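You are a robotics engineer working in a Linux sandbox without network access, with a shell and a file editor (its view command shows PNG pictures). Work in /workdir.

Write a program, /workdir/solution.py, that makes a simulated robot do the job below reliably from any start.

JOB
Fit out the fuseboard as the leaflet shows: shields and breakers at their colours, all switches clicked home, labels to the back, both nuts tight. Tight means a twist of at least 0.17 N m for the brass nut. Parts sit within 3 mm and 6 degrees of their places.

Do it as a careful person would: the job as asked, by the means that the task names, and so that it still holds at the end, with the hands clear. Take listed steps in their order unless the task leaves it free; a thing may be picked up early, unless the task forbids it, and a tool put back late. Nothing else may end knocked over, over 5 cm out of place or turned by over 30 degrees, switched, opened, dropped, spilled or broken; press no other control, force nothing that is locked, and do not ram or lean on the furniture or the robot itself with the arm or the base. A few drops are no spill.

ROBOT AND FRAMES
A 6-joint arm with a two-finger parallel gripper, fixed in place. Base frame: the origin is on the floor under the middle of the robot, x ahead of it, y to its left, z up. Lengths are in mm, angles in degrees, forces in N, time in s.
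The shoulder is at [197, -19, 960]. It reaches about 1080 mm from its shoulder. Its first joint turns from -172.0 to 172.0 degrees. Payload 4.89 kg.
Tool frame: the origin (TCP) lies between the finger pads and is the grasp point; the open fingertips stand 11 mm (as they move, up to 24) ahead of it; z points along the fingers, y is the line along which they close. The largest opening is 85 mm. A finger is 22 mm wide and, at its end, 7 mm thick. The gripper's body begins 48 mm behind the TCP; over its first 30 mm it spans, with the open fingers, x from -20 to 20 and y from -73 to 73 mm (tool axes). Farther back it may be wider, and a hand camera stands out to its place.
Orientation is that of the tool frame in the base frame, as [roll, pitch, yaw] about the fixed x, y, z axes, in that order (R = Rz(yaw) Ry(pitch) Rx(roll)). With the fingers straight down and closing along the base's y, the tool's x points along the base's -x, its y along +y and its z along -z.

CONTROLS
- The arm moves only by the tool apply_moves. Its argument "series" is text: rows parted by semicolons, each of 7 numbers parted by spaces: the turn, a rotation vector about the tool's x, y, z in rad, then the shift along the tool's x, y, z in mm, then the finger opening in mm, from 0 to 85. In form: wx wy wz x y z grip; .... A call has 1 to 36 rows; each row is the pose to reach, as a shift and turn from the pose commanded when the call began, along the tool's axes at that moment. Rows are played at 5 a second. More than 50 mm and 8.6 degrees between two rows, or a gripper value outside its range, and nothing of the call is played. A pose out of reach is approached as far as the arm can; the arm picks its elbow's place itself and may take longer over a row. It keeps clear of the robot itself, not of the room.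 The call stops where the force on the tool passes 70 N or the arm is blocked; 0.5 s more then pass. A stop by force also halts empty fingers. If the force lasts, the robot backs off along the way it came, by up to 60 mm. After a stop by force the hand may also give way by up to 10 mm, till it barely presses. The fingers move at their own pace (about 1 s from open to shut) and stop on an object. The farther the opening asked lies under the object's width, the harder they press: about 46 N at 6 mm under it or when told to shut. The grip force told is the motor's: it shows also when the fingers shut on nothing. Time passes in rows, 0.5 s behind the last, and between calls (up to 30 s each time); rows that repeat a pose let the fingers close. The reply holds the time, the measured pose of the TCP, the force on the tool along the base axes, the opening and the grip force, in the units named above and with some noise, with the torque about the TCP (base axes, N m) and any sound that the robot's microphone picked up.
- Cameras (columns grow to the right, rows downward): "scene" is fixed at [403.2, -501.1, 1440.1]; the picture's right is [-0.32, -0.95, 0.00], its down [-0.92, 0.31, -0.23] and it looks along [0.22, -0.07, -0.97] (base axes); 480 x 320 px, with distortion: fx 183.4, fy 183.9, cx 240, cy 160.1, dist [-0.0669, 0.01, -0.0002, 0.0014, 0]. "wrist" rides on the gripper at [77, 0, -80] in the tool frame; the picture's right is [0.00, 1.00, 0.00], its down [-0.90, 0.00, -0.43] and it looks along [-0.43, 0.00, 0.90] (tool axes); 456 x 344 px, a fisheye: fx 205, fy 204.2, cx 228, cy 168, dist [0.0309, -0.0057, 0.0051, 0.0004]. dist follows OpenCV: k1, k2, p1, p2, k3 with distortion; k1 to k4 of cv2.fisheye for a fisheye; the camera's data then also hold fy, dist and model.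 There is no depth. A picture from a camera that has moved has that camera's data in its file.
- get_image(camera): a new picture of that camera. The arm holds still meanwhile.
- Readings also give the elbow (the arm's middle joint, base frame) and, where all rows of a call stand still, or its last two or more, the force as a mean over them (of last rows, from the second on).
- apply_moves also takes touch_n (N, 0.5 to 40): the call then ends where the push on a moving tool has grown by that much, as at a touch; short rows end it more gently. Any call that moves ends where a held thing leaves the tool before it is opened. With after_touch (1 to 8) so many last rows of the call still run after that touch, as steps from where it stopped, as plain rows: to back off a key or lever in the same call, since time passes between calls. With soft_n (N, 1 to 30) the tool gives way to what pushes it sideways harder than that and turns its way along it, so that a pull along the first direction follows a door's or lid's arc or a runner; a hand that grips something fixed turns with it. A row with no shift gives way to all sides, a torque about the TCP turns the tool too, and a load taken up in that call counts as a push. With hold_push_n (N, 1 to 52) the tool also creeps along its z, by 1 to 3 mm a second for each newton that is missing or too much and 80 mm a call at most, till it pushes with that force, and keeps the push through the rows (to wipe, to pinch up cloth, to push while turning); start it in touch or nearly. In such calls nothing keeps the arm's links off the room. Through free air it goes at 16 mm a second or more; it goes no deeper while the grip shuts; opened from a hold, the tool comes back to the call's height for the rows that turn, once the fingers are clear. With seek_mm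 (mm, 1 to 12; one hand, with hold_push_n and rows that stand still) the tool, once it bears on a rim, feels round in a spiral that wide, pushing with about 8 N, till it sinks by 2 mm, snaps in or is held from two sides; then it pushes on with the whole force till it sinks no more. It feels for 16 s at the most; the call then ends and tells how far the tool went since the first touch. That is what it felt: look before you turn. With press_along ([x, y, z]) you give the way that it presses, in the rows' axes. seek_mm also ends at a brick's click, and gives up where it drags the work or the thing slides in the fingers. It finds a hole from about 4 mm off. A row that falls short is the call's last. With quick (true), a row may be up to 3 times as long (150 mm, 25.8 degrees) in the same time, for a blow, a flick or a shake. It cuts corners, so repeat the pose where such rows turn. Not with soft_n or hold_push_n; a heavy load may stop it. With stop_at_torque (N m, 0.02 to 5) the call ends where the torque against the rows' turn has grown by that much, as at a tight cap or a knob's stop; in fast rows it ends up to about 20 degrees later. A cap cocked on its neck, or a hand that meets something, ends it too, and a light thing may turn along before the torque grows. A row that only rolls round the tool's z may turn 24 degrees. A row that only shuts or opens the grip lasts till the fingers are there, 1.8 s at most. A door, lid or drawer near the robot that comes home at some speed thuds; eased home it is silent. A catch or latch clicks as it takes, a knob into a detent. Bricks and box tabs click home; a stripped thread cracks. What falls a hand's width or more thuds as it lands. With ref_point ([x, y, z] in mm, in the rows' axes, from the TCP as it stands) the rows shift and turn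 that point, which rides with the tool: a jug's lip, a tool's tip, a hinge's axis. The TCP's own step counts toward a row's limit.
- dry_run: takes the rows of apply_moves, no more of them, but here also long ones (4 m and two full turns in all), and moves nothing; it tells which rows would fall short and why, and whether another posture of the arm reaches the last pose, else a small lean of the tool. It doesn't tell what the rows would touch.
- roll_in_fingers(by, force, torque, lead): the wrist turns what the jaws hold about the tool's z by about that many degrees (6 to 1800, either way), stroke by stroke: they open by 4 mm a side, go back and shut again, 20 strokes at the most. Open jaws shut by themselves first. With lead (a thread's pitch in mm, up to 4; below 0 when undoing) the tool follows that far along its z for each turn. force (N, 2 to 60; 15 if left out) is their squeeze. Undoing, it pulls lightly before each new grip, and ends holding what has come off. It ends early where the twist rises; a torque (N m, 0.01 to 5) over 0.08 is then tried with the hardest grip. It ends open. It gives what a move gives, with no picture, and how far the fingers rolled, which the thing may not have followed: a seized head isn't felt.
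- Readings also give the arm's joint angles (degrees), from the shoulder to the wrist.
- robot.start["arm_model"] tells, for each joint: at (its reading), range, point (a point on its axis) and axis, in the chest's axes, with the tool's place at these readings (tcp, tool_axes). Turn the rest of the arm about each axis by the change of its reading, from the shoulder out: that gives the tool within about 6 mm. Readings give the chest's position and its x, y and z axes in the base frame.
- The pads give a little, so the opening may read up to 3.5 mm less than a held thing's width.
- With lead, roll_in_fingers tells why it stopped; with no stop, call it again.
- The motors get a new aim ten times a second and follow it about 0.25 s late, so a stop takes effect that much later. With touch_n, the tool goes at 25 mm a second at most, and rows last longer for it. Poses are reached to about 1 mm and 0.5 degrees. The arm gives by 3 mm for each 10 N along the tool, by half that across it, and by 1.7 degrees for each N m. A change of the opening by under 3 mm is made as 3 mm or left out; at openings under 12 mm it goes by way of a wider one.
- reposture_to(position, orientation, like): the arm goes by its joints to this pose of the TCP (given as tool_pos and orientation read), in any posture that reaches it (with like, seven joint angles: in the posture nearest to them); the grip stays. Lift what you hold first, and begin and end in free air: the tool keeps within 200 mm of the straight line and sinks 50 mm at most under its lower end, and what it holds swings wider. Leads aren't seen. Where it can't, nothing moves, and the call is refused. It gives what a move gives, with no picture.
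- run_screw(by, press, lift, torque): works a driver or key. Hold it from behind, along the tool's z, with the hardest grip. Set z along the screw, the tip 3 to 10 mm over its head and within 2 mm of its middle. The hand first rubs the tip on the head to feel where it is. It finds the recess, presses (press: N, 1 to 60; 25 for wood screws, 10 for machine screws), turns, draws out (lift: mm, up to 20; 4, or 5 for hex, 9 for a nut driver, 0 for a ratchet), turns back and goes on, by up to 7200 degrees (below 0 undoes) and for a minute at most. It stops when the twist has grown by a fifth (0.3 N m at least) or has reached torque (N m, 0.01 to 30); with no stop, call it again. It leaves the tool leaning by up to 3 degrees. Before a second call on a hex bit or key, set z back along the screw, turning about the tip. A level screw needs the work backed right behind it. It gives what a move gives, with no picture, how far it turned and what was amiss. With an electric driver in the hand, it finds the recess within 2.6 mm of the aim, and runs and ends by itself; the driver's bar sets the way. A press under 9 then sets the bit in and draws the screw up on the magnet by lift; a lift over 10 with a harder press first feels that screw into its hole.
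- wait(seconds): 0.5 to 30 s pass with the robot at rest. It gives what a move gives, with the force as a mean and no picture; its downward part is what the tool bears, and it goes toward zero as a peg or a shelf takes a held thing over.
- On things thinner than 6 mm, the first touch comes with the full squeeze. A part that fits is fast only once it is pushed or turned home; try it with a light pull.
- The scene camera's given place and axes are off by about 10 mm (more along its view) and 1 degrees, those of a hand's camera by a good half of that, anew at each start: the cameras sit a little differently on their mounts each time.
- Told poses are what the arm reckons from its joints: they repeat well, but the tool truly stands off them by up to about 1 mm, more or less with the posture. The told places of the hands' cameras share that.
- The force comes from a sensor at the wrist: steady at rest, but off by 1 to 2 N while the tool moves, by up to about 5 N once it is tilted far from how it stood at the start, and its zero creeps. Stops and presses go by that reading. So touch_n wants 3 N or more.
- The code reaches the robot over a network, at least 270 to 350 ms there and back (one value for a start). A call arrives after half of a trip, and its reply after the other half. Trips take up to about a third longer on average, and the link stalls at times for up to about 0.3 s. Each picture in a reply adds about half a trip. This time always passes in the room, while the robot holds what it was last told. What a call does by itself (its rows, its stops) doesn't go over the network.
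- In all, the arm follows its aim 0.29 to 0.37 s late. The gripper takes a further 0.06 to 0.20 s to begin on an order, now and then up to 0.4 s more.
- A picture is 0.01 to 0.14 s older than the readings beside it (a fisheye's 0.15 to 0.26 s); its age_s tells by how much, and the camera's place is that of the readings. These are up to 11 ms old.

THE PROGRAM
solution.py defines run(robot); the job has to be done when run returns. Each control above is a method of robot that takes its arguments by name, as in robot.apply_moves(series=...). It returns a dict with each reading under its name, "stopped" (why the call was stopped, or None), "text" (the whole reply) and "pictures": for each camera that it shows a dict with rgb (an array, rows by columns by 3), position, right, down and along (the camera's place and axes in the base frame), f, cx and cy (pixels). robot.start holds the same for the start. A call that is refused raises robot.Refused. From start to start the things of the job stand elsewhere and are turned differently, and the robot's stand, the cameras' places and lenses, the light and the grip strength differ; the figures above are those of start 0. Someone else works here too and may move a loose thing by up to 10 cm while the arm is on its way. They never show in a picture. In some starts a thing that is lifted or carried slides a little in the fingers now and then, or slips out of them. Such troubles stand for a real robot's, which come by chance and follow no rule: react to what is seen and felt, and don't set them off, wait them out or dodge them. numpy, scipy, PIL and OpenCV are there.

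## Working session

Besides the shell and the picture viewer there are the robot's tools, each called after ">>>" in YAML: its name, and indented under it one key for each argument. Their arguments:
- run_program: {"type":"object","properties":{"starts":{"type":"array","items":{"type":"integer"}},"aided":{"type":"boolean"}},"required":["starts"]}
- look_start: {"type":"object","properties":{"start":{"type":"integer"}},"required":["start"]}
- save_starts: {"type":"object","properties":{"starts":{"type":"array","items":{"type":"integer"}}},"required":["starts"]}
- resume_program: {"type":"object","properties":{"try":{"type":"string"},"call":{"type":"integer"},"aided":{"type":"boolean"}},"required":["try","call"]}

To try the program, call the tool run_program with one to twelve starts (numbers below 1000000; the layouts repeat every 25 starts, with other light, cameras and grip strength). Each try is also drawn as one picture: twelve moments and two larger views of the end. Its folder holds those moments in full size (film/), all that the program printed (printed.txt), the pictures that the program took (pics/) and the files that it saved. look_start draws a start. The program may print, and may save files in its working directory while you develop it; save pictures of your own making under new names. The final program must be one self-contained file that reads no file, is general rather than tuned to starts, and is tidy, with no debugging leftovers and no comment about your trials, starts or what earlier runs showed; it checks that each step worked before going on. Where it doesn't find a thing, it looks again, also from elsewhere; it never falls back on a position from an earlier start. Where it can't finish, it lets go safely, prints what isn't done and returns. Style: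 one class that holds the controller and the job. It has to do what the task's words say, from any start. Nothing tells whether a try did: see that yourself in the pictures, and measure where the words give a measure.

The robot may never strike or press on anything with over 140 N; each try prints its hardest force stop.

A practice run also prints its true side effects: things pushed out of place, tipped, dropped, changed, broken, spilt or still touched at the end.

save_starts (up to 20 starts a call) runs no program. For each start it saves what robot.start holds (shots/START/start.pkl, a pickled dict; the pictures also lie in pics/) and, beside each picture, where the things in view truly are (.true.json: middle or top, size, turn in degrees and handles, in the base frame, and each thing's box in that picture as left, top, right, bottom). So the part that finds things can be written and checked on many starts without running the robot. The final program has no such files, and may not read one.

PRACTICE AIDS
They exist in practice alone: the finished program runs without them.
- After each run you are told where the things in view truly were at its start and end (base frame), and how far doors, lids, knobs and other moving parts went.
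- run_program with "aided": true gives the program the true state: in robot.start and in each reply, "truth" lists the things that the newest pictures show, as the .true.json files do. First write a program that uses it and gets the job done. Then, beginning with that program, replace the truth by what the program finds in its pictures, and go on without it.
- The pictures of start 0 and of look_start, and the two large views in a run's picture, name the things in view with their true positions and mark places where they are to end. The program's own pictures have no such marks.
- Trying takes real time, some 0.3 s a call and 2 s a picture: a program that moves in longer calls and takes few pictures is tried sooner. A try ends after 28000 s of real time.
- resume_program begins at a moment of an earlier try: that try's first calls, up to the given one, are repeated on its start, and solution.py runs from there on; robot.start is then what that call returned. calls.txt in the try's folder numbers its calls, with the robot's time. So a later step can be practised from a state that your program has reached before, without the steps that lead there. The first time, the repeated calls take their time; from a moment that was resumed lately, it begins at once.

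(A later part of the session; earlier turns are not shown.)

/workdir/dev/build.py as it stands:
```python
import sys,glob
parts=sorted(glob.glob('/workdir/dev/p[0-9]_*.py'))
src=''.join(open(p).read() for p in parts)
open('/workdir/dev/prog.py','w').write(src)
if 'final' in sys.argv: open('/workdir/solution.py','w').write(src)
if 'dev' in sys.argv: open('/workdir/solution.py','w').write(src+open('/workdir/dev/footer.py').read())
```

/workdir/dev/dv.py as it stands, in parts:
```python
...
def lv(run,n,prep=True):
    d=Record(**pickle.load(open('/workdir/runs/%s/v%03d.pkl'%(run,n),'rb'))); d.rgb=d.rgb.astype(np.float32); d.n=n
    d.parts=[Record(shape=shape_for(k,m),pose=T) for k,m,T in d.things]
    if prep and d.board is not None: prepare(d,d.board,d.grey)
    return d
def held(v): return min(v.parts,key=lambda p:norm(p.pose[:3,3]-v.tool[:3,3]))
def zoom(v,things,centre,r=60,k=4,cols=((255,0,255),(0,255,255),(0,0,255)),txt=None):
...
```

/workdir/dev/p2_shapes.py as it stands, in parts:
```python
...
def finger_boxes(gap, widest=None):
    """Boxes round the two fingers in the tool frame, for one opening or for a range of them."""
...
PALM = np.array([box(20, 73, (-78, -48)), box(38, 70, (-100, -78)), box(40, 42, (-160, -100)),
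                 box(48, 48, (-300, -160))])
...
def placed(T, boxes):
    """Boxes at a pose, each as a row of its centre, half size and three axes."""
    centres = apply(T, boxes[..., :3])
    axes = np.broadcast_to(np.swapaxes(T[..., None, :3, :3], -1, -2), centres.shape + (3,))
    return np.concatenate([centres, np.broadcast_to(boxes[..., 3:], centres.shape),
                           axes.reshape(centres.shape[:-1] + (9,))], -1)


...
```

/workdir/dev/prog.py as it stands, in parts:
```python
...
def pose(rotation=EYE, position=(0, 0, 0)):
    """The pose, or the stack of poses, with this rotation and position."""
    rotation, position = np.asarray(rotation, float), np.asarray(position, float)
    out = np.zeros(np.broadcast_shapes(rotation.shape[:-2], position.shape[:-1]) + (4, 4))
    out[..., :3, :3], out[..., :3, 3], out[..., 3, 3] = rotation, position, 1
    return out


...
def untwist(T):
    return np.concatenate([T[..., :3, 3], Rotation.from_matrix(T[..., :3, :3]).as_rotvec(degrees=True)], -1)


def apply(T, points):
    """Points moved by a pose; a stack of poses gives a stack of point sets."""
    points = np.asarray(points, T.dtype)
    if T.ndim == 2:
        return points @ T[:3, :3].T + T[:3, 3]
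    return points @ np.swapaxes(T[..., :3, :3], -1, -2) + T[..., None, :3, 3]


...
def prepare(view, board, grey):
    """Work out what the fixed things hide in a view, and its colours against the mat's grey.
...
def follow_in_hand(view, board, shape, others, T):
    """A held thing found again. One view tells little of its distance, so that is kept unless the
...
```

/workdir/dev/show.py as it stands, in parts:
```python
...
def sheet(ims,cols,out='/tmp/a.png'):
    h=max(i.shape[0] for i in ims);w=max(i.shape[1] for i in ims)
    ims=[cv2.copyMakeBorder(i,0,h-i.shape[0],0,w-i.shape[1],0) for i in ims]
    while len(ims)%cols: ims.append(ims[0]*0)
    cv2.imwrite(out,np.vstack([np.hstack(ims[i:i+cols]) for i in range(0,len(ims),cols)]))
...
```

```bash
cd /workdir; ls runs | tail -5; wc -l runs/014_start0/log.txt; cut -c1-190 runs/014_start0/log.txt | grep -v "^ *[0-9]* *follow \|refit" | head -150
```

```text
012_start22
012_start23
013_start24
013_start3
014_start0
563 runs/014_start0/log.txt
  29 board [ 418.9 -619.7  751.2    0.     0.  -135. ] [-6.6 -0.8 -7.  -0.  -0.1  0.5]
  85     search cover want 1: q0.95(-0.2 -160.8 5.0|-1 -0 -0)
  85     search breaker want 6: q0.91(286.4 -23.5 36.1|1 -0 -1) q0.89(286.0 -143.4 36.5|0 0 -1) q0.89(226.0 -24.0 36.7|-0 -0 1) q0.89(346.8 -23.5 36.1|0 -1 0) q0.86(238.3 -208.8 11.8|-19 -90
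  85     search main want 1: q0.78(-308.8 89.2 19.0|-125 -6 -127)
  85     search green_sh want 1: q0.96(-368.9 -87.5 6.7|1 1 -150)
  85     search red_sh want 1: q1.01(-224.9 -73.9 6.7|-1 -1 180)
  85     search yellow_sh want 1: q0.95(-261.9 -216.3 7.0|-0 0 -114)
  85     search blue_sh want 1: q0.98(-373.2 -174.2 6.6|2 2 -46)
  85     search orange_sh want 1: q0.99(-285.2 -73.8 6.8|-1 1 -180)
  85     search white_sh want 1: q0.96(-224.0 -150.1 6.8|1 1 -79)
  85     search nut want 2: q0.96(-222.9 17.2 9.4|-4 1 -10) q0.73(-249.4 127.8 2.2|69 69 -73)
  85 == advance green shield call 51
 104   pick green_sh (-368.8 -87.3 7.1|1 -0 -150) w58/74 lean 1/0 -> (-98.0 0.0 42.0|0 0 180)
 119     gap 58.0
 125     follow_in_hand green_sh v29 q0.88 a3476 (-97.3 0.5 69.4|-0 0 -180) moved 1.4/0.1 tool-d [-0.3  0.3  1.3 -0.1 -0.   0. ]
 131     height -1.0 F2.9
 131     height -1.0 F2.9
 134 == advance green shield call 67
 139    DONE green shield [ 0.2 -0.2  2.3] 
 139 == advance red shield call 71
 146   pick red_sh (-224.9 -73.7 6.9|3 0 -180) w58/74 lean 2/0 -> (-68.0 -0.0 42.0|-0 0 180)
 158     gap 58.0
 164     follow_in_hand red_sh v35 q0.91 a3563 (-63.9 -0.6 65.7|2 -0 -180) moved 6.1/1.5 tool-d [-3.  -0.1  5.  -0.  -1.5  0.1]
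 167     follow_in_hand red_sh v36 q0.88 a3572 (-67.6 -0.1 71.1|-1 -0 -180) moved 0.3/0.5 tool-d [ 0.  -0.  -0.3  0.   0.5  0. ]
 172     call (-70.5 0.2 66.7) F [ 0.1 -0.4  0.7] g 58.0 stopped in row 11: the force on the tool changed by as much as was ask
 172     height 0.4 F0.7
 172     height 0.4 F0.7
 175 == advance red shield call 89
 181   pick red_sh (-69.4 0.6 43.4|19 -1 178) w58/67 lean 3/15 -> (-222.0 -39.0 7.0|0 0 -150)
 193     gap 58.0
 199     follow_in_hand red_sh v40 q0.97 a3210 (-221.3 -38.4 31.0|1 0 -150) moved 0.6/1.3 tool-d [-0.1  0.  -0.1 -0.  -1.3  0. ]
 203     call (-226.6 -41.5 26.6) F [-0.7  0.4  0.3] g 58.0 stopped in row 8: the force on the tool changed by as much as was aske
 203     height -0.0 F0.3
 206 == advance red shield call 105
 212   pick red_sh (-222.4 -39.0 6.6|4 3 -150) w58/67 lean 4/0 -> (-68.0 0.0 42.0|-0 -0 180)
 224     gap 58.0
 230     follow_in_hand red_sh v44 q0.90 a3581 (-65.4 0.0 67.2|-2 0 -180) moved 4.7/1.3 tool-d [-3.6  0.1  3.5  0.1  1.3 -0.1]
 233     follow_in_hand red_sh v45 q0.91 a3570 (-67.9 0.8 70.2|0 0 -180) moved 0.4/0.2 tool-d [-0.2  0.2  0.3  0.  -0.2 -0.1]
 238     call (-71.5 -0.3 66.6) F [-0.6 -0.3  1.1] g 58.0 stopped in row 11: the force on the tool changed by as much as was ask
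 238     height 1.4 F1.1
 238     height 1.4 F1.1
 241 == advance red shield call 123
 247   pick red_sh (-69.9 0.1 43.6|-17 2 -179) w58/74 lean 11/0 -> (234.0 57.0 7.0|0 0 120)
 263     gap 58.0
 269     follow_in_hand red_sh v49 q0.98 a3466 (233.4 57.9 30.9|0 0 120) moved 1.1/0.2 tool-d [-1.   0.3  0.5 -0.2  0.   0.1]
 274     call (234.8 56.2 27.9) F [-0.  -0.3  0.8] g 58.0 stopped in row 8: the force on the tool changed by as much as was aske
 274     height 0.1 F0.8
 277 == advance red shield call 139
 285   pick red_sh (234.5 56.1 7.1|-0 0 120) w58/74 lean 0/0 -> (-68.0 0.0 42.0|0 0 180)
 299     gap 58.0
 305     follow_in_hand red_sh v53 q0.72 a3456 (-69.4 -0.6 69.6|0 0 -180) moved 2.0/0.6 tool-d [-1.3  0.3  1.6  0.1  0.6 -0.1]
 310     height -1.2 F2.2
 310     height -1.2 F2.2
 314 == advance red shield call 155
 320    DONE red shield [0.5 0.1 2.2] 
 320 == advance yellow shield call 159
 328   pick yellow_sh (-261.8 -216.2 7.6|0 -0 -114) w58/74 lean 0/0 -> (-38.0 0.0 42.0|0 0 180)
 341     gap 58.0
 347     follow_in_hand yellow_sh v59 q0.97 a3459 (-37.0 0.2 68.9|1 0 -180) moved 2.4/0.6 tool-d [-0.9  0.3  2.1 -0.1 -0.6 -0. ]
 352     call (-37.9 -0.1 64.7) F [ 0.5 -0.4 -0.3] g 58.0 stopped in row 11: the force on the tool changed by as much as was ask
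 352     height 1.2 F-0.3
 352     height 1.2 F-0.3
 356 == advance yellow shield call 175
 361    DONE yellow shield [ 0.6 -0.2  1.6] 
 361 == advance blue shield call 179
 370   pick blue_sh (-373.0 -174.5 6.5|0 0 -46) w58/74 lean 0/0 -> (-8.0 0.0 42.0|0 0 0)
 382     gap 58.0
 389     follow_in_hand blue_sh v65 q0.96 a3609 (-4.5 -0.6 67.4|-0 -2 -0) moved 4.9/2.1 tool-d [-2.6 -0.1  3.6  0.  -2.1 -0. ]
 392     follow_in_hand blue_sh v66 q0.94 a3636 (-8.0 0.3 72.6|0 1 0) moved 1.1/0.9 tool-d [ 0.4  0.  -0.9  0.   0.9 -0. ]
 397     call (-10.0 0.1 65.8) F [-0.1 -0.4  1.3] g 58.0 stopped in row 11: the force on the tool changed by as much as was ask
 397     height 1.5 F1.3
 397     height 1.5 F1.3
 401 == advance blue shield call 197
 406   pick blue_sh (-10.2 0.4 44.0|1 13 -1) w58/74 lean 2/15 -> (-330.0 -171.0 7.0|0 0 30)
 418     gap 58.0
 425     follow_in_hand blue_sh v70 q0.99 a3222 (-327.5 -170.8 30.1|-0 1 30) moved 2.3/0.4 tool-d [-1.9 -0.   1.4  0.1  0.3 -0.1]
 430     height -0.7 F3.2
 433 == advance blue shield call 213
 439   pick blue_sh (-331.9 -172.7 6.8|2 -1 31) w58/74 lean 2/0 -> (-8.0 0.0 42.0|0 0 0)
 451     gap 58.4
 458     follow_in_hand blue_sh v74 q0.92 a3519 (-7.2 0.3 70.6|-0 1 -0) moved 1.7/0.6 tool-d [-0.8  0.1  1.6 -0.   0.6 -0. ]
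 463     height -0.7 F1.7
 463     height -0.7 F1.7
 466 == advance blue shield call 229
 472    DONE blue shield [ 0.8 -0.5  3.1] 
 472 == advance orange shield call 233
 480   pick orange_sh (-285.1 -73.8 7.3|-3 0 180) w58/74 lean 2/0 -> (22.0 0.0 42.0|-0 0 180)
 492     gap 58.0
 498     follow_in_hand orange_sh v80 q0.70 a3618 (24.3 -0.5 67.9|1 -0 180) moved 3.8/0.5 tool-d [-2.3  0.   3.1 -0.   0.5  0. ]
 503     call (19.3 -0.5 67.5) F [0.8 0.2 1.4] g 58.0 stopped in row 10: the force on the tool changed by as much as was ask
 503     height 2.9 F1.4
 513     call (21.5 1.1 63.1) F [-0.4 -0.9  7.7] g 58.0 stopped in row 3: it sank and bears again, or is held from two sides;  the tool went since the first touch: [-0.1, -2.5, -4.3]
 513     height -1.4 F7.8
 517 == advance orange shield call 250
 523    DONE orange shield [ 0.4 -0.6  0.6] 
 523 == advance white shield call 254
 530   pick white_sh (-224.2 -150.3 7.1|0 -1 -80) w58/74 lean 1/0 -> (52.0 0.0 42.0|-0 0 180)
 544     gap 58.0
 551     follow_in_hand white_sh v86 q0.78 a3616 (55.5 -0.1 66.6|6 0 -180) moved 5.1/3.7 tool-d [-2.1 -0.1  3.8 -0.1 -3.7  0.1]
 554     follow_in_hand white_sh v87 q0.84 a3628 (51.3 -0.1 71.2|4 0 180) moved 0.9/2.2 tool-d [-0.3 -0.  -0.9 -0.   2.2  0. ]
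 559     call (50.1 0.2 66.0) F [ 0.2 -0.4  1.1] g 58.0 stopped in row 10: the force on the tool changed by as much as was ask
 559     height 1.5 F1.1
 559     height 1.5 F1.1
 563 == advance white shield call 272
 569   pick white_sh (50.8 0.6 44.3|-16 0 -179) w58/74 lean 10/0 -> (52.0 0.0 42.0|0 -0 180)
 580     gap 58.0
 585     follow_in_hand white_sh v91 q0.87 a3618 (54.6 0.1 67.4|-0 -0 180) moved 4.2/0.3 tool-d [-2.2 -0.1  3.5 -0.  -0.3  0. ]
 588     follow_in_hand white_sh v92 q0.86 a3631 (51.8 -0.6 71.5|-0 0 180) moved 0.3/0.4 tool-d [ 0.4 -0.1 -0.2 -0.  -0.4  0. ]
 593     call (49.7 -0.2 66.1) F [ 0.1 -0.1  0.9] g 58.0 stopped in row 11: the force on the tool changed by as much as was ask
 593     height 1.3 F0.9
 593     height 1.3 F0.9
 596 == advance white shield call 290
 602   pick white_sh (50.3 0.8 44.1|13 1 179) w58/74 lean 8/0 -> (52.0 -0.0 42.0|0 -0 180)
 613     gap 58.0
 617     follow_in_hand white_sh v96 q0.84 a3581 (54.9 -0.3 66.9|2 -0 180) moved 4.8/1.1 tool-d [-3.2 -0.1  3.9 -0.   1.1 -0. ]
 620     follow_in_hand white_sh v97 q0.86 a3577 (52.0 0.0 71.2|1 -0 180) moved 0.1/0.6 tool-d [-0.2 -0.1 -0.1  0.   0.6 -0. ]
 625     call (48.2 0.1 66.0) F [-0.1  0.4  1.5] g 58.0 stopped in row 11: the force on the tool changed by as much as was ask
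 625     height 0.8 F1.5
 625     height 0.8 F1.5
 628 == advance white shield call 308
 634   pick white_sh (50.1 0.0 43.6|-13 0 -179) w58/74 lean 9/0 -> (52.0 0.0 42.0|-0 -0 180)
 646     gap 58.0
 650     follow_in_hand white_sh v101 q0.77 a3437 (52.0 0.3 70.8|3 0 180) moved 0.3/1.8 tool-d [-0.9 -0.   0.1  0.   1.8 -0. ]
 655     call (51.8 0.2 62.7) F [ 0.6 -0.4 -0.2] g 58.0 stopped in row 11: the force on the tool changed by as much as was ask
 655     height 1.2 F-0.2
 655     height 1.2 F-0.2
 658 == advance white shield call 324
 664    DONE white shield [0.6 0.3 3. ] 
 664 == audit
 676 == advance green breaker call 334
 683   pick breaker (286.3 -23.9 35.8|1 -1 1) w52/68 lean 1/0 -> (-98.0 0.0 59.3|0 -0 -0)
 697     gap 52.4
 704     follow_in_hand breaker v110 q0.67 a5330 (-96.8 0.2 105.1|-0 2 -0) moved 1.6/2.0 tool-d [-2.1  0.4  1.1  0.2  2.   0.1]
 709     call (-100.3 -0.8 109.9) F [-0.1  0.1  0.8] g 52.4 stopped in row 9: the force on the tool changed by as much as was aske
 709     height 21.4 F0.8
 714     call (-99.3 0.2 88.5) F [ 0.2 -0.6  3.9] g 52.4 stopped in row 3: it sank and bears again, or is held from two sides;  the tool went since the first touch: [0.2, -1.3, -21.5]
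 714     height -0.0 F3.9
 718     call (-98.8 0.5 87.0) F [ 0.8 -8.8 23.4] g 52.0  heard: snap
 722     fast True
 722 == advance green breaker call 354
 728    DONE green breaker [1.2 0.1 1.6] [1. 0. 0. 0. 0. 0.]
 728 == advance red breaker call 358
 736   pick breaker (238.0 -208.9 11.8|-19 -88 -21) w43/59 lean 1/0 -> (-246.0 -195.0 12.0|-0 -90 -0)
 750     gap 44.0
 758     follow_in_hand breaker v116 q0.99 a4992 (-246.5 -194.7 36.0|1 -90 -1) moved 0.6/1.3 tool-d [-0.1  0.3  0.3  0.1 -1.3 -0.2]
 762     call (-257.9 -195.4 30.8) F [-0.2 -0.2  0.3] g 44.0 stopped in row 7: the force on the tool changed by as much as was aske
 762     height 0.3 F0.3
 766 == advance red breaker call 374
 772   pick breaker (-246.1 -196.6 12.0|0 -91 -0) w52/68 lean 46/45 -> (226.5 -144.0 35.8|0 -0 180)
 786     gap 52.0
```

```bash
cd /workdir/dev; cat t_ih.py; python build.py; time python t_ih.py 014_start0 4 | cut -c1-200
```

```text
from dv import *
import sys,re
np.set_printoptions(linewidth=200,suppress=True,precision=1)
R=sys.argv[1]; L=open('../runs/%s/log.txt'%R).read().split('\n'); first=False
for l in L:
    if ' pick ' in l: first=True
    m=re.search(r'follow_in_hand (\w+) v(\d+)',l)
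    if m and first:
        first=False; v=lv(R,int(m[2]),False); p=held(v); o=[q for q in v.parts if q is not p]
        gap=2*abs(apply(inv(v.tool),v.hand[0,:3])[1])-7.5
        v.hand=placed(v.tool,np.vstack([finger_boxes(gap+float(sys.argv[2])),PALM[:2]])); prepare(v,v.board,v.grey)
        f=follow_in_hand(v,v.board,p.shape,o,p.pose); g=getattr(f,'other',f)
        d=lambda f:untwist(inv(v.tool)@f.pose@inv(p.pose)@v.tool)
        print(m[1],m[2],'SLID' if f.slid else '','q%.2f s%.2f'%(f.quality,f.share),d(f),'| q%.2f s%.2f'%(g.quality,g.share),d(g)[[0,2,4]])
green_sh 29  q0.87 s0.75 [ 0.4  0.1  0.3 -0.   0.   0. ] | q0.90 s0.81 [-0.7  2.1 -1. ]
red_sh 35 SLID q0.89 s0.86 [-1.3  0.2  2.4 -0.   0.4  0. ] | q0.89 s0.86 [-1.3  2.4  0.4]
red_sh 40  q0.96 s0.83 [-0.3 -0.1 -0.3  0.  -0.  -0. ] | q0.97 s0.84 [-0.4  0.2 -1.3]
red_sh 44 SLID q0.88 s0.84 [-2.6  0.2  1.9  0.   2.  -0. ] | q0.88 s0.84 [-2.6  1.9  2. ]
red_sh 49  q0.97 s0.82 [-0.4  0.3 -0.3 -0.   0.   0. ] | q0.97 s0.87 [-1.3  0.4 -0.6]
red_sh 53  q0.69 s0.75 [-0.2  0.1 -0.1  0.   0.   0. ] | q0.75 s0.86 [-0.2 -0.1 -3.7]
yellow_sh 59  q0.92 s0.75 [ 0.4 -0.1  0.3  0.   0.  -0. ] | q0.97 s0.84 [-0.4  1.7 -2. ]
blue_sh 65  q0.95 s0.84 [-0.   0.3 -0.   0.   0.  -0. ] | q0.97 s0.86 [-0.3  0.5 -0.5]
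blue_sh 70  q0.95 s0.78 [-0.3 -0.1 -0.2  0.   0.  -0. ] | q0.99 s0.88 [-1.8  1.4  0.3]
blue_sh 74  q0.89 s0.74 [ 0.2 -0.   0.2  0.   0.  -0. ] | q0.93 s0.82 [-1.3  1.9  0.9]
orange_sh 80 SLID q0.69 s0.82 [-2.6  0.1  3.8 -0.   0.7  0. ] | q0.69 s0.82 [-2.6  3.8  0.7]
white_sh 86  q0.78 s0.80 [-0.1  0.  -0.1 -0.  -0.   0. ] | q0.81 s0.82 [-0.7  0.8 -0.9]
white_sh 91  q0.84 s0.78 [ 0.3 -0.1  0.2 -0.  -0.   0. ] | q0.87 s0.83 [-0.8  1.5  1.1]
white_sh 96  q0.78 s0.73 [-0.2 -0.  -0.2 -0.   0.   0. ] | q0.85 s0.85 [-1.7  1.6  2.7]
white_sh 101  q0.74 s0.72 [-0.1  0.1 -0.1 -0.   0.   0. ] | q0.81 s0.78 [-2.9 -0.   6.9]
breaker 110  q0.64 s0.70 [-0.1  0.2 -0.   0.   0.  -0. ] | q0.68 s0.77 [-0.9  0.7  1. ]
breaker 116  q0.94 s0.79 [-0.1  0.3 -0.1  0.  -0.  -0. ] | q0.98 s0.87 [-1.3  0.7  2.1]
breaker 120  q0.84 s0.87 [-0.1  0.2 -0.  -0.   0.   0. ] | q0.84 s0.88 [-0.6  0.4  0.5]
breaker 124  q0.68 s0.71 [-0.   0.2 -0.   0.   0.  -0. ] | q0.72 s0.76 [-1.7  0.6  2.2]
breaker 130  q0.55 s0.76 [ 0.1  0.3  0.1  0.  -0.  -0. ] | q0.56 s0.78 [ 0.4  0.1 -0.6]
breaker 136  q0.93 s0.86 [-0.   0.1 -0.  -0.  -0.   0. ] | q0.93 s0.88 [-0.4  0.6 -0.4]
breaker 140  q0.75 s0.81 [ 0.8 -0.   0.6  0.  -0.  -0. ] | q0.77 s0.86 [-0.3  2.  -0.5]
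breaker 144  q0.62 s0.67 [-0.2  0.1 -0.1  0.   0.  -0. ] | q0.64 s0.69 [-0.9 -0.   1.2]
breaker 150  q0.67 s0.68 [ 0.2  0.2  0.2  0.  -0.  -0. ] | q0.73 s0.78 [-2.5  3.6  0.4]
breaker 156  q0.56 s0.75 [-0.3  0.3 -0.2  0.   0.  -0. ] | q0.60 s0.76 [-3.2  2.   3.1]
main 162 SLID q0.72 s0.79 [-0.6 -0.4 -0.5  0.   2.3 -0. ] | q0.72 s0.79 [-0.6 -0.5  2.3]
main 166  q0.41 s0.72 [-0.4  0.1 -0.3 -0.   0.   0. ] | q0.42 s0.73 [-0.1 -1.5 -0.8]
main 172 SLID q0.76 s0.83 [-2.5  0.  -0.8 -0.   1.1  0. ] | q0.76 s0.83 [-2.5 -0.8  1.1]
main 179 SLID q0.66 s0.64 [-5.  -0.4  0.7 -0.  -1.3  0. ] | q0.66 s0.64 [-5.   0.7 -1.3]
main 193  q0.41 s0.73 [-0.8  0.1 -0.7 -0.   0.   0. ] | q0.45 s0.80 [-0.5 -1.6 -2.9]
main 199  q0.61 s0.64 [-0.  -0.1 -0.  -0.   0.   0. ] | q0.65 s0.63 [-4.8  3.  -3. ]
cover 209  q0.92 s0.86 [ 0.2 -0.1 -0.  -0.1  0.  -0.2] | q0.97 s0.93 [10.4 -0.8  0. ]
nut 226  q0.59 s0.58 [-0.  -0.1 -0.   0.   0.   0. ] | q0.64 s0.64 [-1.5 -0.2  5.3]
nut 232  q0.71 s0.70 [ 0.1 -0.   0.1 -0.   0.   0. ] | q0.73 s0.76 [-2.7  3.1  3.7]
nut 236  q0.57 s0.79 [ 0.6  0.1  0.4  0.  -0.  -0. ] | q0.63 s0.71 [-4.9 12.9 -2.8]
nut 241  q0.65 s0.68 [ 0.2  0.1  0.1  0.  -0.  -0. ] | q0.70 s0.78 [-3.   0.3  9. ]
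real	0m4.851s
user	0m5.393s
sys	0m0.320s
```

```bash
cd /workdir; cut -c1-170 runs/014_start0/log.txt | grep -v "^ *[0-9]* *follow \|refit" | sed -n '151,420p' | grep -v "height\|gap" | sed 's/the force on the tool changed by as much.*/TOUCH/; s/tool-d.*//' | head -210
```

```text
 796     follow_in_hand breaker v120 q0.84 a4886 (227.3 -143.0 83.1|-1 0 -180) moved 0.8/0.5 
 803     call (209.4 -143.5 61.0) F [-0.3  0.7  0.6] g 52.0 stopped in row 23: TOUCH
 806 == advance red breaker call 390
 814   pick breaker (227.1 -143.4 34.8|1 3 -180) w52/68 lean 2/0 -> (-68.0 0.0 59.3|0 0 -0)
 837     follow_in_hand breaker v124 q0.73 a5365 (-68.5 -0.2 105.9|1 -2 -0) moved 0.6/2.1 
 847     call (-68.1 0.3 86.4) F [-4.7 -1.3 15.7] g 52.0  heard: snap
 852     fast True
 852 == advance red breaker call 408
 858    DONE red breaker [ 0.4 -0.   1.4] [0. 1. 0. 0. 0. 0.]
 858 == advance yellow breaker call 412
 866   pick breaker (346.1 -23.6 35.8|1 1 -1) w52/68 lean 1/0 -> (-38.0 0.0 59.3|0 -0 0)
 889     follow_in_hand breaker v130 q0.56 a5220 (-37.5 0.4 105.7|-0 -0 0) moved 1.2/0.4 
 902     call (-37.4 -0.1 87.3) F [-0.5 -6.3 30.7] g 52.0  heard: snap
 907     fast True
 907 == advance yellow breaker call 432
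 913    DONE yellow breaker [ 1.3 -0.   2.9] [0. 0. 1. 0. 0. 0.]
 913 == advance blue breaker call 436
 913 !! TROUBLE no clear way for the arm
 916 == advance blue breaker call 437
 916 !! TROUBLE no clear way for the arm
 918 == advance blue breaker call 438
 918 !! TROUBLE no clear way for the arm
 920 == advance blue breaker call 439
 920 !! TROUBLE no clear way for the arm
 922 == advance blue breaker call 440
 922 !! TROUBLE no clear way for the arm
 924 == advance blue breaker call 441
 924 !! TROUBLE no clear way for the arm
 926 == advance blue breaker call 442
 926 !! TROUBLE no clear way for the arm
 928 == advance blue breaker call 443
 928 !! TROUBLE no clear way for the arm
 930 == advance blue breaker call 444
 940   pick breaker (321.6 -235.4 11.6|-78 -64 -77) w52/68 lean 1/0 -> (-246.0 -195.0 12.0|-47 -81 -47)
 965     follow_in_hand breaker v136 q0.95 a4940 (-246.4 -196.2 34.5|-47 -81 -47) moved 0.9/0.5 
 973 == advance blue breaker call 460
 978   pick breaker (-245.9 -196.5 11.0|-47 -83 -46) w52/68 lean 62/30 -> (226.5 -144.0 35.8|0 -0 180)
1000     follow_in_hand breaker v140 q0.79 a5403 (227.1 -144.5 82.7|0 0 -180) moved 1.4/0.4 
1008     call (210.1 -144.4 59.4) F [-0.   0.4  0.4] g 52.0 stopped in row 23: TOUCH
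1011 == advance blue breaker call 476
1018   pick breaker (225.9 -144.1 35.4|2 2 -179) w52/68 lean 2/0 -> (-8.0 0.0 59.3|0 0 -0)
1040     follow_in_hand breaker v144 q0.66 a5545 (-8.6 0.5 106.8|1 -1 -0) moved 0.7/1.4 
1044     call (-6.4 0.7 109.7) F [-0.  -0.   0.5] g 52.4 stopped in row 9: TOUCH
1050     call (-7.0 1.0 88.2) F [-0.5 -0.8  4.9] g 52.4 stopped in row 3: it sank and bears again, or is held from two sides;  the tool went since the first touch: [0.8, 
1056     call (-7.6 0.9 86.9) F [-4.8 -9.4 31.3] g 52.0  heard: snap
1061     fast True
1061 == advance blue breaker call 497
1066    DONE blue breaker [0.7 0.1 1.9] [0. 0. 0. 1. 0. 0.]
1066 == advance orange breaker call 501
1075   pick breaker (285.9 -143.1 36.3|1 1 -1) w52/68 lean 1/0 -> (22.0 0.0 59.3|-0 0 -0)
1097     follow_in_hand breaker v150 q0.73 a5298 (23.5 0.8 104.6|-0 2 -0) moved 2.9/1.3 
1111     call (21.0 0.3 88.2) F [ 0.4 -5.  28.1] g 52.0  heard: snap
1116     fast True
1116 == advance orange breaker call 521
1122    DONE orange breaker [ 0.9 -0.3  1. ] [0. 0. 0. 0. 1. 0.]
1122 == advance white breaker call 525
1129   pick breaker (226.2 -23.4 34.6|1 -1 0) w52/68 lean 1/0 -> (52.0 0.0 59.3|-0 0 -0)
1148     follow_in_hand breaker v156 q0.60 a5267 (53.0 0.4 108.1|-0 -0 -0) moved 1.5/0.4 
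1152     call (51.5 -0.3 109.4) F [-0.1  0.3  0.6] g 52.0 stopped in row 9: TOUCH
1159     call (53.4 0.7 88.1) F [-0.3 -0.5  5.3] g 52.0 stopped in row 3: it sank and bears again, or is held from two sides;  the tool went since the first touch: [-0.8,
1167     call (52.9 0.8 86.5) F [-5.3 -8.4 36.7] g 52.0  heard: snap
1172     fast True
1172 == advance white breaker call 547
1178    DONE white breaker [1.3 0.7 1.1] [0. 0. 0. 0. 0. 1.]
1178 == advance main switch call 551
1187   pick main (-309.3 88.5 18.3|-126 -3 -124) w57/73 lean 1/0 -> (-306.0 -87.0 19.0|127 -0 127)
1207     follow_in_hand main v162 q0.76 a7094 (-306.2 -86.5 42.5|126 2 127) moved 0.5/2.0 
1212     call (-298.3 -87.4 27.0) F [ 0.1 -0.6  0.5] g 58.0 stopped in row 8: TOUCH
1215 == advance main switch call 567
1221   pick main (-306.5 -87.7 17.8|-128 0 -126) w52/68 lean 46/45 -> (-307.4 19.5 39.0|0 -0 180)
1243     follow_in_hand main v166 q0.41 a6240 (-308.0 19.5 78.5|-2 0 180) moved 1.2/1.7 
1248     call (-319.7 19.1 60.6) F [0.1 0.  0.6] g 52.0 stopped in row 8: TOUCH
1266     call (-319.2 18.8 60.6) F [-0.3 -0.5  6.1] g 52.0  the tool went since the first touch: [-0.8, -0.2, -0.2]
1270     follow_in_hand main v167 q0.45 a5773 (-309.3 19.9 75.7|-5 -0 179) moved 1.6/4.0 
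1274     call (-318.0 19.4 61.8) F [-0.1  0.4  0.3] g 52.0 stopped in row 7: TOUCH
1292     call (-320.7 17.9 61.4) F [ 0.3 -0.2  6. ] g 52.0  the tool went since the first touch: [0.7, 2.7, -0.1]
1296     follow_in_hand main v168 q0.40 a6233 (-306.5 20.3 73.4|7 -0 179) moved 1.6/3.5 
1300     call (-319.6 19.4 60.4) F [-0.2  0.6  0.5] g 52.0 stopped in row 8: TOUCH
1318     call (-319.2 19.6 60.7) F [-0.5 -0.5  5.8] g 52.0  the tool went since the first touch: [-0.5, -0.6, 0.1]
1320 !! TROUBLE a main does not go down
1330     call (-316.8 -86.5 42.5) F [0.3 0.6 0.7] g 52.0 stopped in row 21: TOUCH
1333 == advance main switch call 600
1341   pick main (-305.9 -87.7 32.8|-0 -1 178) w52/68 lean 1/0 -> (93.0 -0.0 56.0|0 -0 -0)
1368     follow_in_hand main v172 q0.61 a9665 (103.9 0.4 88.0|-0 -4 0) moved 13.4/4.3 
1371     follow_in_hand main v173 q0.60 a9673 (93.5 0.0 95.7|0 0 0) moved 0.4/0.4 
1374     call (86.0 -0.7 132.8) F [ 0.5 -0.1  0.1] g 52.0 stopped in row 3: TOUCH
1379     follow_in_hand main v174 q0.58 a9615 (92.6 -0.2 95.1|0 1 0) moved 0.2/1.2 
1382     call (83.9 -0.9 132.9) F [ 1.  -0.7  0.7] g 52.0 stopped in row 2: TOUCH
1387     follow_in_hand main v175 q0.58 a9595 (92.5 0.1 95.6|0 1 0) moved 0.5/1.2 
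1390     call (83.3 -0.5 132.6) F [ 0.4 -0.8  0.3] g 52.0 stopped in row 2: TOUCH
1392 !! TROUBLE a main does not go down
1405     call (-255.0 -123.8 63.1) F [-0.4 -1.1 -0. ] g 52.0 stopped in row 27: TOUCH
1408 == advance main switch call 632
1414   pick main (-257.1 -125.1 32.0|-5 -3 -1) w52/68 lean 6/0 -> (93.0 0.0 56.0|-0 0 -0)
1433     follow_in_hand main v179 q0.66 a9927 (99.4 -0.3 91.8|0 -1 0) moved 7.6/1.2 
1436     follow_in_hand main v180 q0.64 a9733 (92.6 -0.1 95.3|0 0 -0) moved 0.8/0.4 
1442     call (87.0 0.6 97.8) F [-0.4 -0.4  0.5] g 53.2 stopped in row 12: TOUCH
1460     call (91.9 -2.8 96.3) F [ 0.  -0.8  6. ] g 52.0  the tool went since the first touch: [-5.9, -0.8, -1.5]
1464     follow_in_hand main v181 q0.62 a9823 (95.8 -1.7 89.8|-1 -3 -0) moved 2.6/2.6 
1470     call (86.9 -0.3 96.1) F [-0.6 -0.1  0.2] g 52.0 stopped in row 15: TOUCH
1488     call (92.2 -2.1 96.0) F [0.4 0.5 6.1] g 52.0  the tool went since the first touch: [-5.0, -2.5, 0.0]
1492     follow_in_hand main v182 q0.59 a9827 (90.5 -1.3 97.6|-0 3 0) moved 2.2/2.1 
1496     call (88.8 -1.0 123.1) F [-0.4 -0.5 -1.6] g 52.0 stopped in row 3: TOUCH
1498 !! TROUBLE a main does not go down
1511     call (-251.5 -123.5 56.9) F [ 0.1 -0.5  0.2] g 52.0 stopped in row 30: TOUCH
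1515 == advance main switch call 666
1520 !! TROUBLE a main is not where it was
1523 == advance main switch call 671
1523 == hunt True
1540     search main want 1: q0.76(-223.5 -122.9 18.8|0 90 1)
1540 == advance main switch call 681
1548   pick main (-223.4 -123.1 18.3|1 90 1) w52/68 lean 45/45 -> (-307.4 19.5 39.0|0 0 0)
1570     follow_in_hand main v193 q0.39 a5597 (-309.1 20.4 79.9|0 -8 -0) moved 3.2/8.2 
1573     follow_in_hand main v194 q0.39 a5737 (-306.0 19.2 77.6|-0 2 -0) moved 0.8/1.4 
1577     call (-318.0 19.7 62.1) F [-0.1  0.2  0.2] g 52.0 stopped in row 7: TOUCH
1595     call (-318.4 19.4 61.8) F [-0.1 -0.2  5.8] g 52.0  the tool went since the first touch: [0.1, 0.4, -0.3]
1599     follow_in_hand main v195 q0.34 a5326 (-316.4 19.2 78.3|-0 3 1) moved 9.3/2.9 
1599 !! TROUBLE a main sits badly in the fingers
1609     call (-317.2 -87.2 43.9) F [-0.1  0.1  0.1] g 52.0 stopped in row 21: TOUCH
1612 == advance main switch call 706
1620   pick main (-309.2 -89.4 33.3|-5 -0 -1) w52/68 lean 5/0 -> (93.0 0.0 56.0|0 0 0)
1641     follow_in_hand main v199 q0.62 a9869 (100.2 0.4 89.8|-0 -3 0) moved 9.0/3.1 
1644     follow_in_hand main v200 q0.62 a9877 (92.2 0.5 94.8|0 1 -0) moved 0.9/0.8 
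1649     call (87.3 -0.4 99.4) F [-0.2 -0.4 -0. ] g 53.2 stopped in row 12: TOUCH
1668     call (95.2 -0.1 84.7) F [ 0.4 -0.3  5.5] g 52.0 stopped in row 3: it sank and bears again, or is held from two sides;  the tool went since the first touch: [-5.3
1674     call (94.5 0.2 83.4) F [-5.6 -5.9 28.3] g 52.0  heard: snap
1679     fast True
1679 == advance main switch call 729
1685    DONE main switch [ 1.4 -1.9  1.5] 
1685 == audit
1696 == advance cover frame call 739
1705   pick cover (-0.5 -161.1 4.3|1 -0 -0) w20/42 lean 1/0 -> (0.0 0.0 87.8|-0 -0 0)
1724     follow_in_hand cover v209 q0.98 a15844 (3.8 0.7 124.8|0 -0 -0) moved 3.9/0.1 
1730     call (-3.7 39.4 112.5) F [-0.1 -0.4 -2.1] g 21.2 stopped in row 14: TOUCH
1734 == advance cover frame call 755
1741 !! TROUBLE a cover is not where it was
1744 == advance cover frame call 760
1744 == hunt True
1762     search cover want 1: q0.89(-3.5 1.3 85.0|-1 -3 -0)
1762 == advance cover frame call 770
1780     call (131.0 1.5 122.5) F [ 0.1 -0.1  0.6] g 0.0 stopped in row 11: TOUCH
1788     call (134.1 1.4 85.3) F [-0.5 -0.4  2.4] g 0.0 stopped in row 3: it sank and bears again, or is held from two sides;  the tool went since the first touch: [-2.4,
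1790 == advance cover frame call 778
1805     call (136.3 2.0 96.6) F [ 0.3 -0.3  0.8] g 0.0 stopped in row 10: TOUCH
1810     call (134.3 3.1 85.1) F [-0.7 -0.5  3.9] g 0.0 stopped in row 3: it sank and bears again, or is held from two sides;  the tool went since the first touch: [2.1, 
1812 == advance cover frame call 786
1819    DONE cover frame [1.7 1.7 2. ] 
1819 == advance left nut call 790
1826   pick nut (-223.6 16.7 9.7|-3 -0 -9) w25/41 lean 3/0 -> (-148.0 -0.0 71.8|0 -0 -30)
1846     follow_in_hand nut v226 q0.68 a1200 (-149.6 0.5 105.3|-2 -2 -30) moved 2.1/3.0 
1852     call (-146.7 -1.6 100.1) F [-0.2 -0.2 -0.6] g 24.4 stopped in row 12: TOUCH
1857     call (-147.2 -1.2 97.1) F [-1.2 -1.4  5. ] g 24.4 stopped in row 3: it sank and bears again, or is held from two sides;  the tool went since the first touch: [-0
1927     call (-147.3 -1.0 95.5) F [-1.  -0.5 -0.1] g 36.0  fingers rolled: 1100.0
1995     call (-147.1 -1.3 93.6) F [-0.6 -0.4 -0.3] g 36.0  fingers rolled: 900.0
2021     call (-147.3 -1.1 93.2) F [-0.6 -0.4 -0.4] g 36.8 the twist at the wrist rose to the torque asked for fingers rolled: 126.0
2024 == advance left nut call 810
2030    DONE left nut [ 1.  -1.5  7.1] 
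2030 == advance right nut call 814
2044   pick nut (-249.5 124.6 0.7|-65 -73 -76) w25/41 lean 8/0 -> (-258.0 -87.0 12.3|-69 -69 -69)
2065     follow_in_hand nut v232 q0.78 a1374 (-257.6 -87.1 35.6|-71 -70 -68) moved 0.7/1.6 
2070     call (-257.5 -85.2 32.6) F [-1.4 -0.4  0.3] g 24.8 stopped in row 8: TOUCH
2073 == advance right nut call 831
2079   pick nut (-259.4 -87.2 12.1|-75 -58 -59) w25/41 lean 44/45 -> (-258.0 -87.0 10.5|-0 -0 -150)
2100     follow_in_hand nut v236 q0.65 a963 (-247.3 -85.5 29.3|1 -0 -150) moved 11.5/1.2 
2103     follow_in_hand nut v237 q0.66 a949 (-256.1 -86.6 34.0|1 0 -150) moved 1.6/0.7 
2111 == advance right nut call 849
2119   pick nut (-270.6 -90.3 9.1|-1 5 -153) w25/41 lean 4/0 -> (148.0 -0.0 71.8|0 0 150)
2142     follow_in_hand nut v241 q0.67 a1222 (147.2 0.2 106.9|-1 -1 150) moved 0.4/1.2 
2146     call (148.6 1.2 101.5) F [-0.8  0.3 -1.2] g 24.4 stopped in row 10: TOUCH
2152     call (148.2 1.0 97.7) F [-2.2  0.3  6.7] g 24.4 stopped in row 3: it sank and bears again, or is held from two sides;  the tool went since the first touch: [0.0,
2157     call (148.2 1.0 97.7) F [-0.4 -1.5  5.1] g 24.4 stopped in row 3: it sank and bears again, or is held from two sides;  the tool went since the first touch: [0.0,
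2226     call (148.1 1.2 96.1) F [-0.4 -0.5 -0.5] g 36.0  fingers rolled: 1040.0
2292     call (148.3 0.9 95.0) F [-0.7 -0.3 -0. ] g 36.0  fingers rolled: 900.0
2331     call (148.2 1.0 94.9) F [-0.6 -0.2 -0.2] g 36.4 the twist at the wrist rose to the torque asked for fingers rolled: 245.0
2334 == advance right nut call 870
2340    DONE right nut [ 1.3 -0.6  3.3] 
2340 == audit
```

```bash
cd /workdir/dev; cat > t_z.py <<'E'
from dv import *
import sys
R=sys.argv[1]; ims=[]
for n in map(int,sys.argv[2:]):
    v=lv(R,n,False); p=held(v); o=[q for q in v.parts if q is not p]
    gap=2*abs(apply(inv(v.tool),v.hand[0,:3])[1])-7.5
    v.hand=placed(v.tool,np.vstack([finger_boxes(gap+4),PALM[:2]])); prepare(v,v.board,v.grey)
    f=follow_in_hand(v,v.board,p.shape,o,p.pose)
    print(n,f.slid,round(f.quality,2),untwist(inv(v.tool)@p.pose).round(1))
    ims.append(zoom(v,[p,f],p.pose[:3,3],r=70,k=3))
sheet(ims,3,'/tmp/a.png')
E
cat show.py | head -20; python t_z.py 014_start0 172 179 199 162 166 35
```

```text
import pickle,cv2,numpy as np,sys
def load(f):
    r=pickle.load(open(f,'rb')); return r['pictures']['wrist'] if 'pictures' in r else r
def sheet(ims,cols,out='/tmp/a.png'):
    h=max(i.shape[0] for i in ims);w=max(i.shape[1] for i in ims)
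    ims=[cv2.copyMakeBorder(i,0,h-i.shape[0],0,w-i.shape[1],0) for i in ims]
    while len(ims)%cols: ims.append(ims[0]*0)
    cv2.imwrite(out,np.vstack([np.hstack(ims[i:i+cols]) for i in range(0,len(ims),cols)]))
if __name__=='__main__':
    d=sys.argv[1]; ims=[]
    for n in sys.argv[2:]:
        im=load('%s/%s.pkl'%(d,n))['rgb'][:230,50:406][::-1,::-1,::-1]
        im=cv2.resize(im,None,fx=2.2,fy=2.2,interpolation=cv2.INTER_CUBIC); cv2.putText(im,n,(5,20),0,.7,(0,255,0),2); ims.append(im)
    sheet(ims,2)
172 True 0.76 [ 1.000e-01  1.000e-01  2.960e+01 -0.000e+00  1.799e+02  1.000e-01]
179 True 0.66 [-2.000e-01 -0.000e+00  2.970e+01 -0.000e+00  1.799e+02  1.000e-01]
199 False 0.61 [-2.000e-01 -2.000e-01  2.950e+01 -1.000e-01  1.798e+02  0.000e+00]
162 True 0.72 [  0.3   7.5   8.6  69.4  69.3 -69.2]
166 False 0.41 [-4.100e+00 -1.000e-01  1.410e+01  1.663e+02 -0.000e+00 -6.870e+01]
35 True 0.89 [ 1.00e-01  0.00e+00  1.92e+01  1.80e+02 -0.00e+00  2.00e-01]
```

View /tmp/a.png

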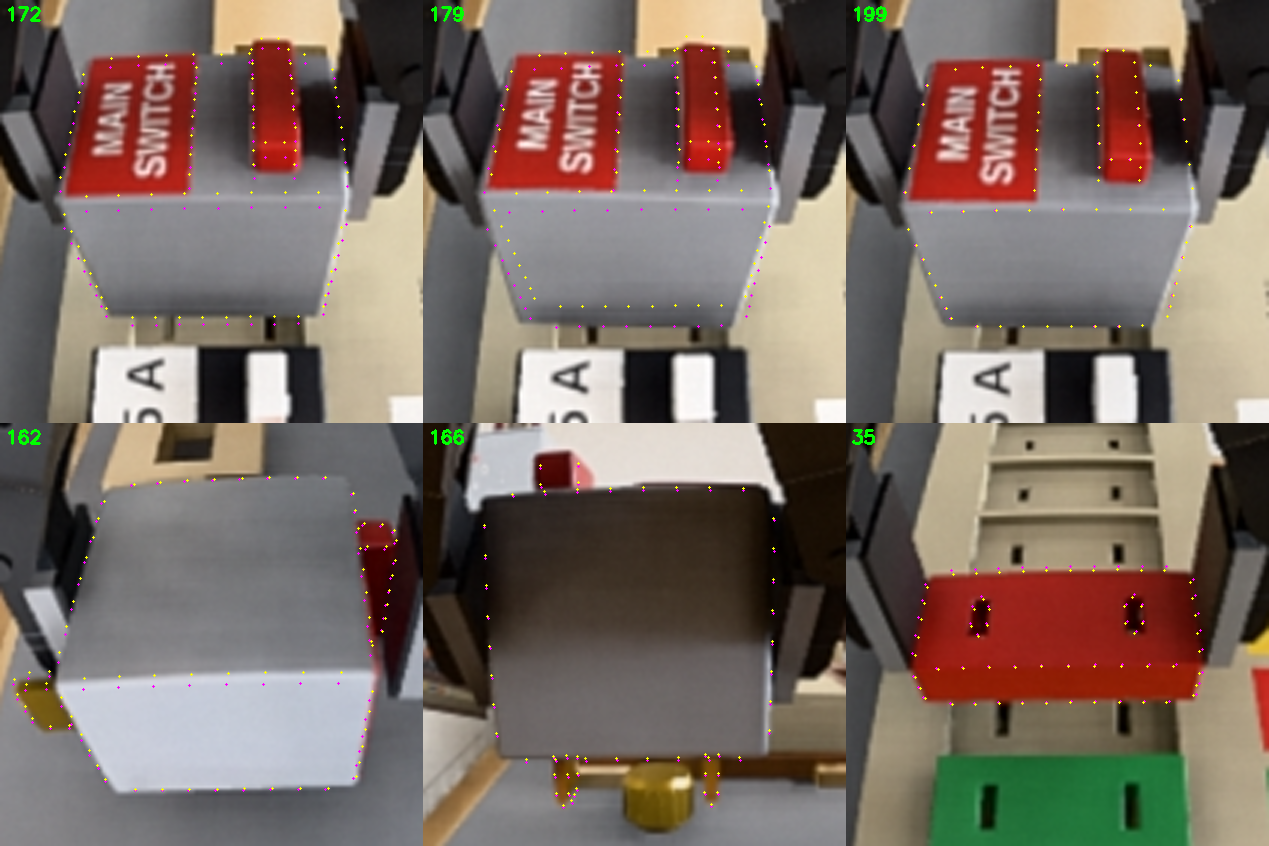

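```bash
cd /workdir/runs/014_start0; ls | grep -v "^v[0-9]" ; ls pics | wc -l; tail -3 printed.txt; sed -n '60,70p' calls.txt | cut -c1-160; du -sh /workdir/runs; df -h /workdir | tail -1
```

```text
calls.txt
film
film.png
log.txt
pics
printed.txt
solution.py
496
Trouble: a cover is not where it was
The fuseboard is fitted out.
robot 2356 s, real 4459 s, cpu 48 s, 635 calls, 246 pics
60 121.6 s apply_moves
61 125.4 s apply_moves
62 125.8 s get_image
63 127.5 s apply_moves
64 130.7 s apply_moves
65 132.1 s apply_moves
66 133.7 s apply_moves
67 136.1 s apply_moves
68 136.4 s get_image
69 139.4 s apply_moves
70 139.8 s get_image
566M	/workdir/runs
/dev/vda        252G  2.2G   79G   3% /
```

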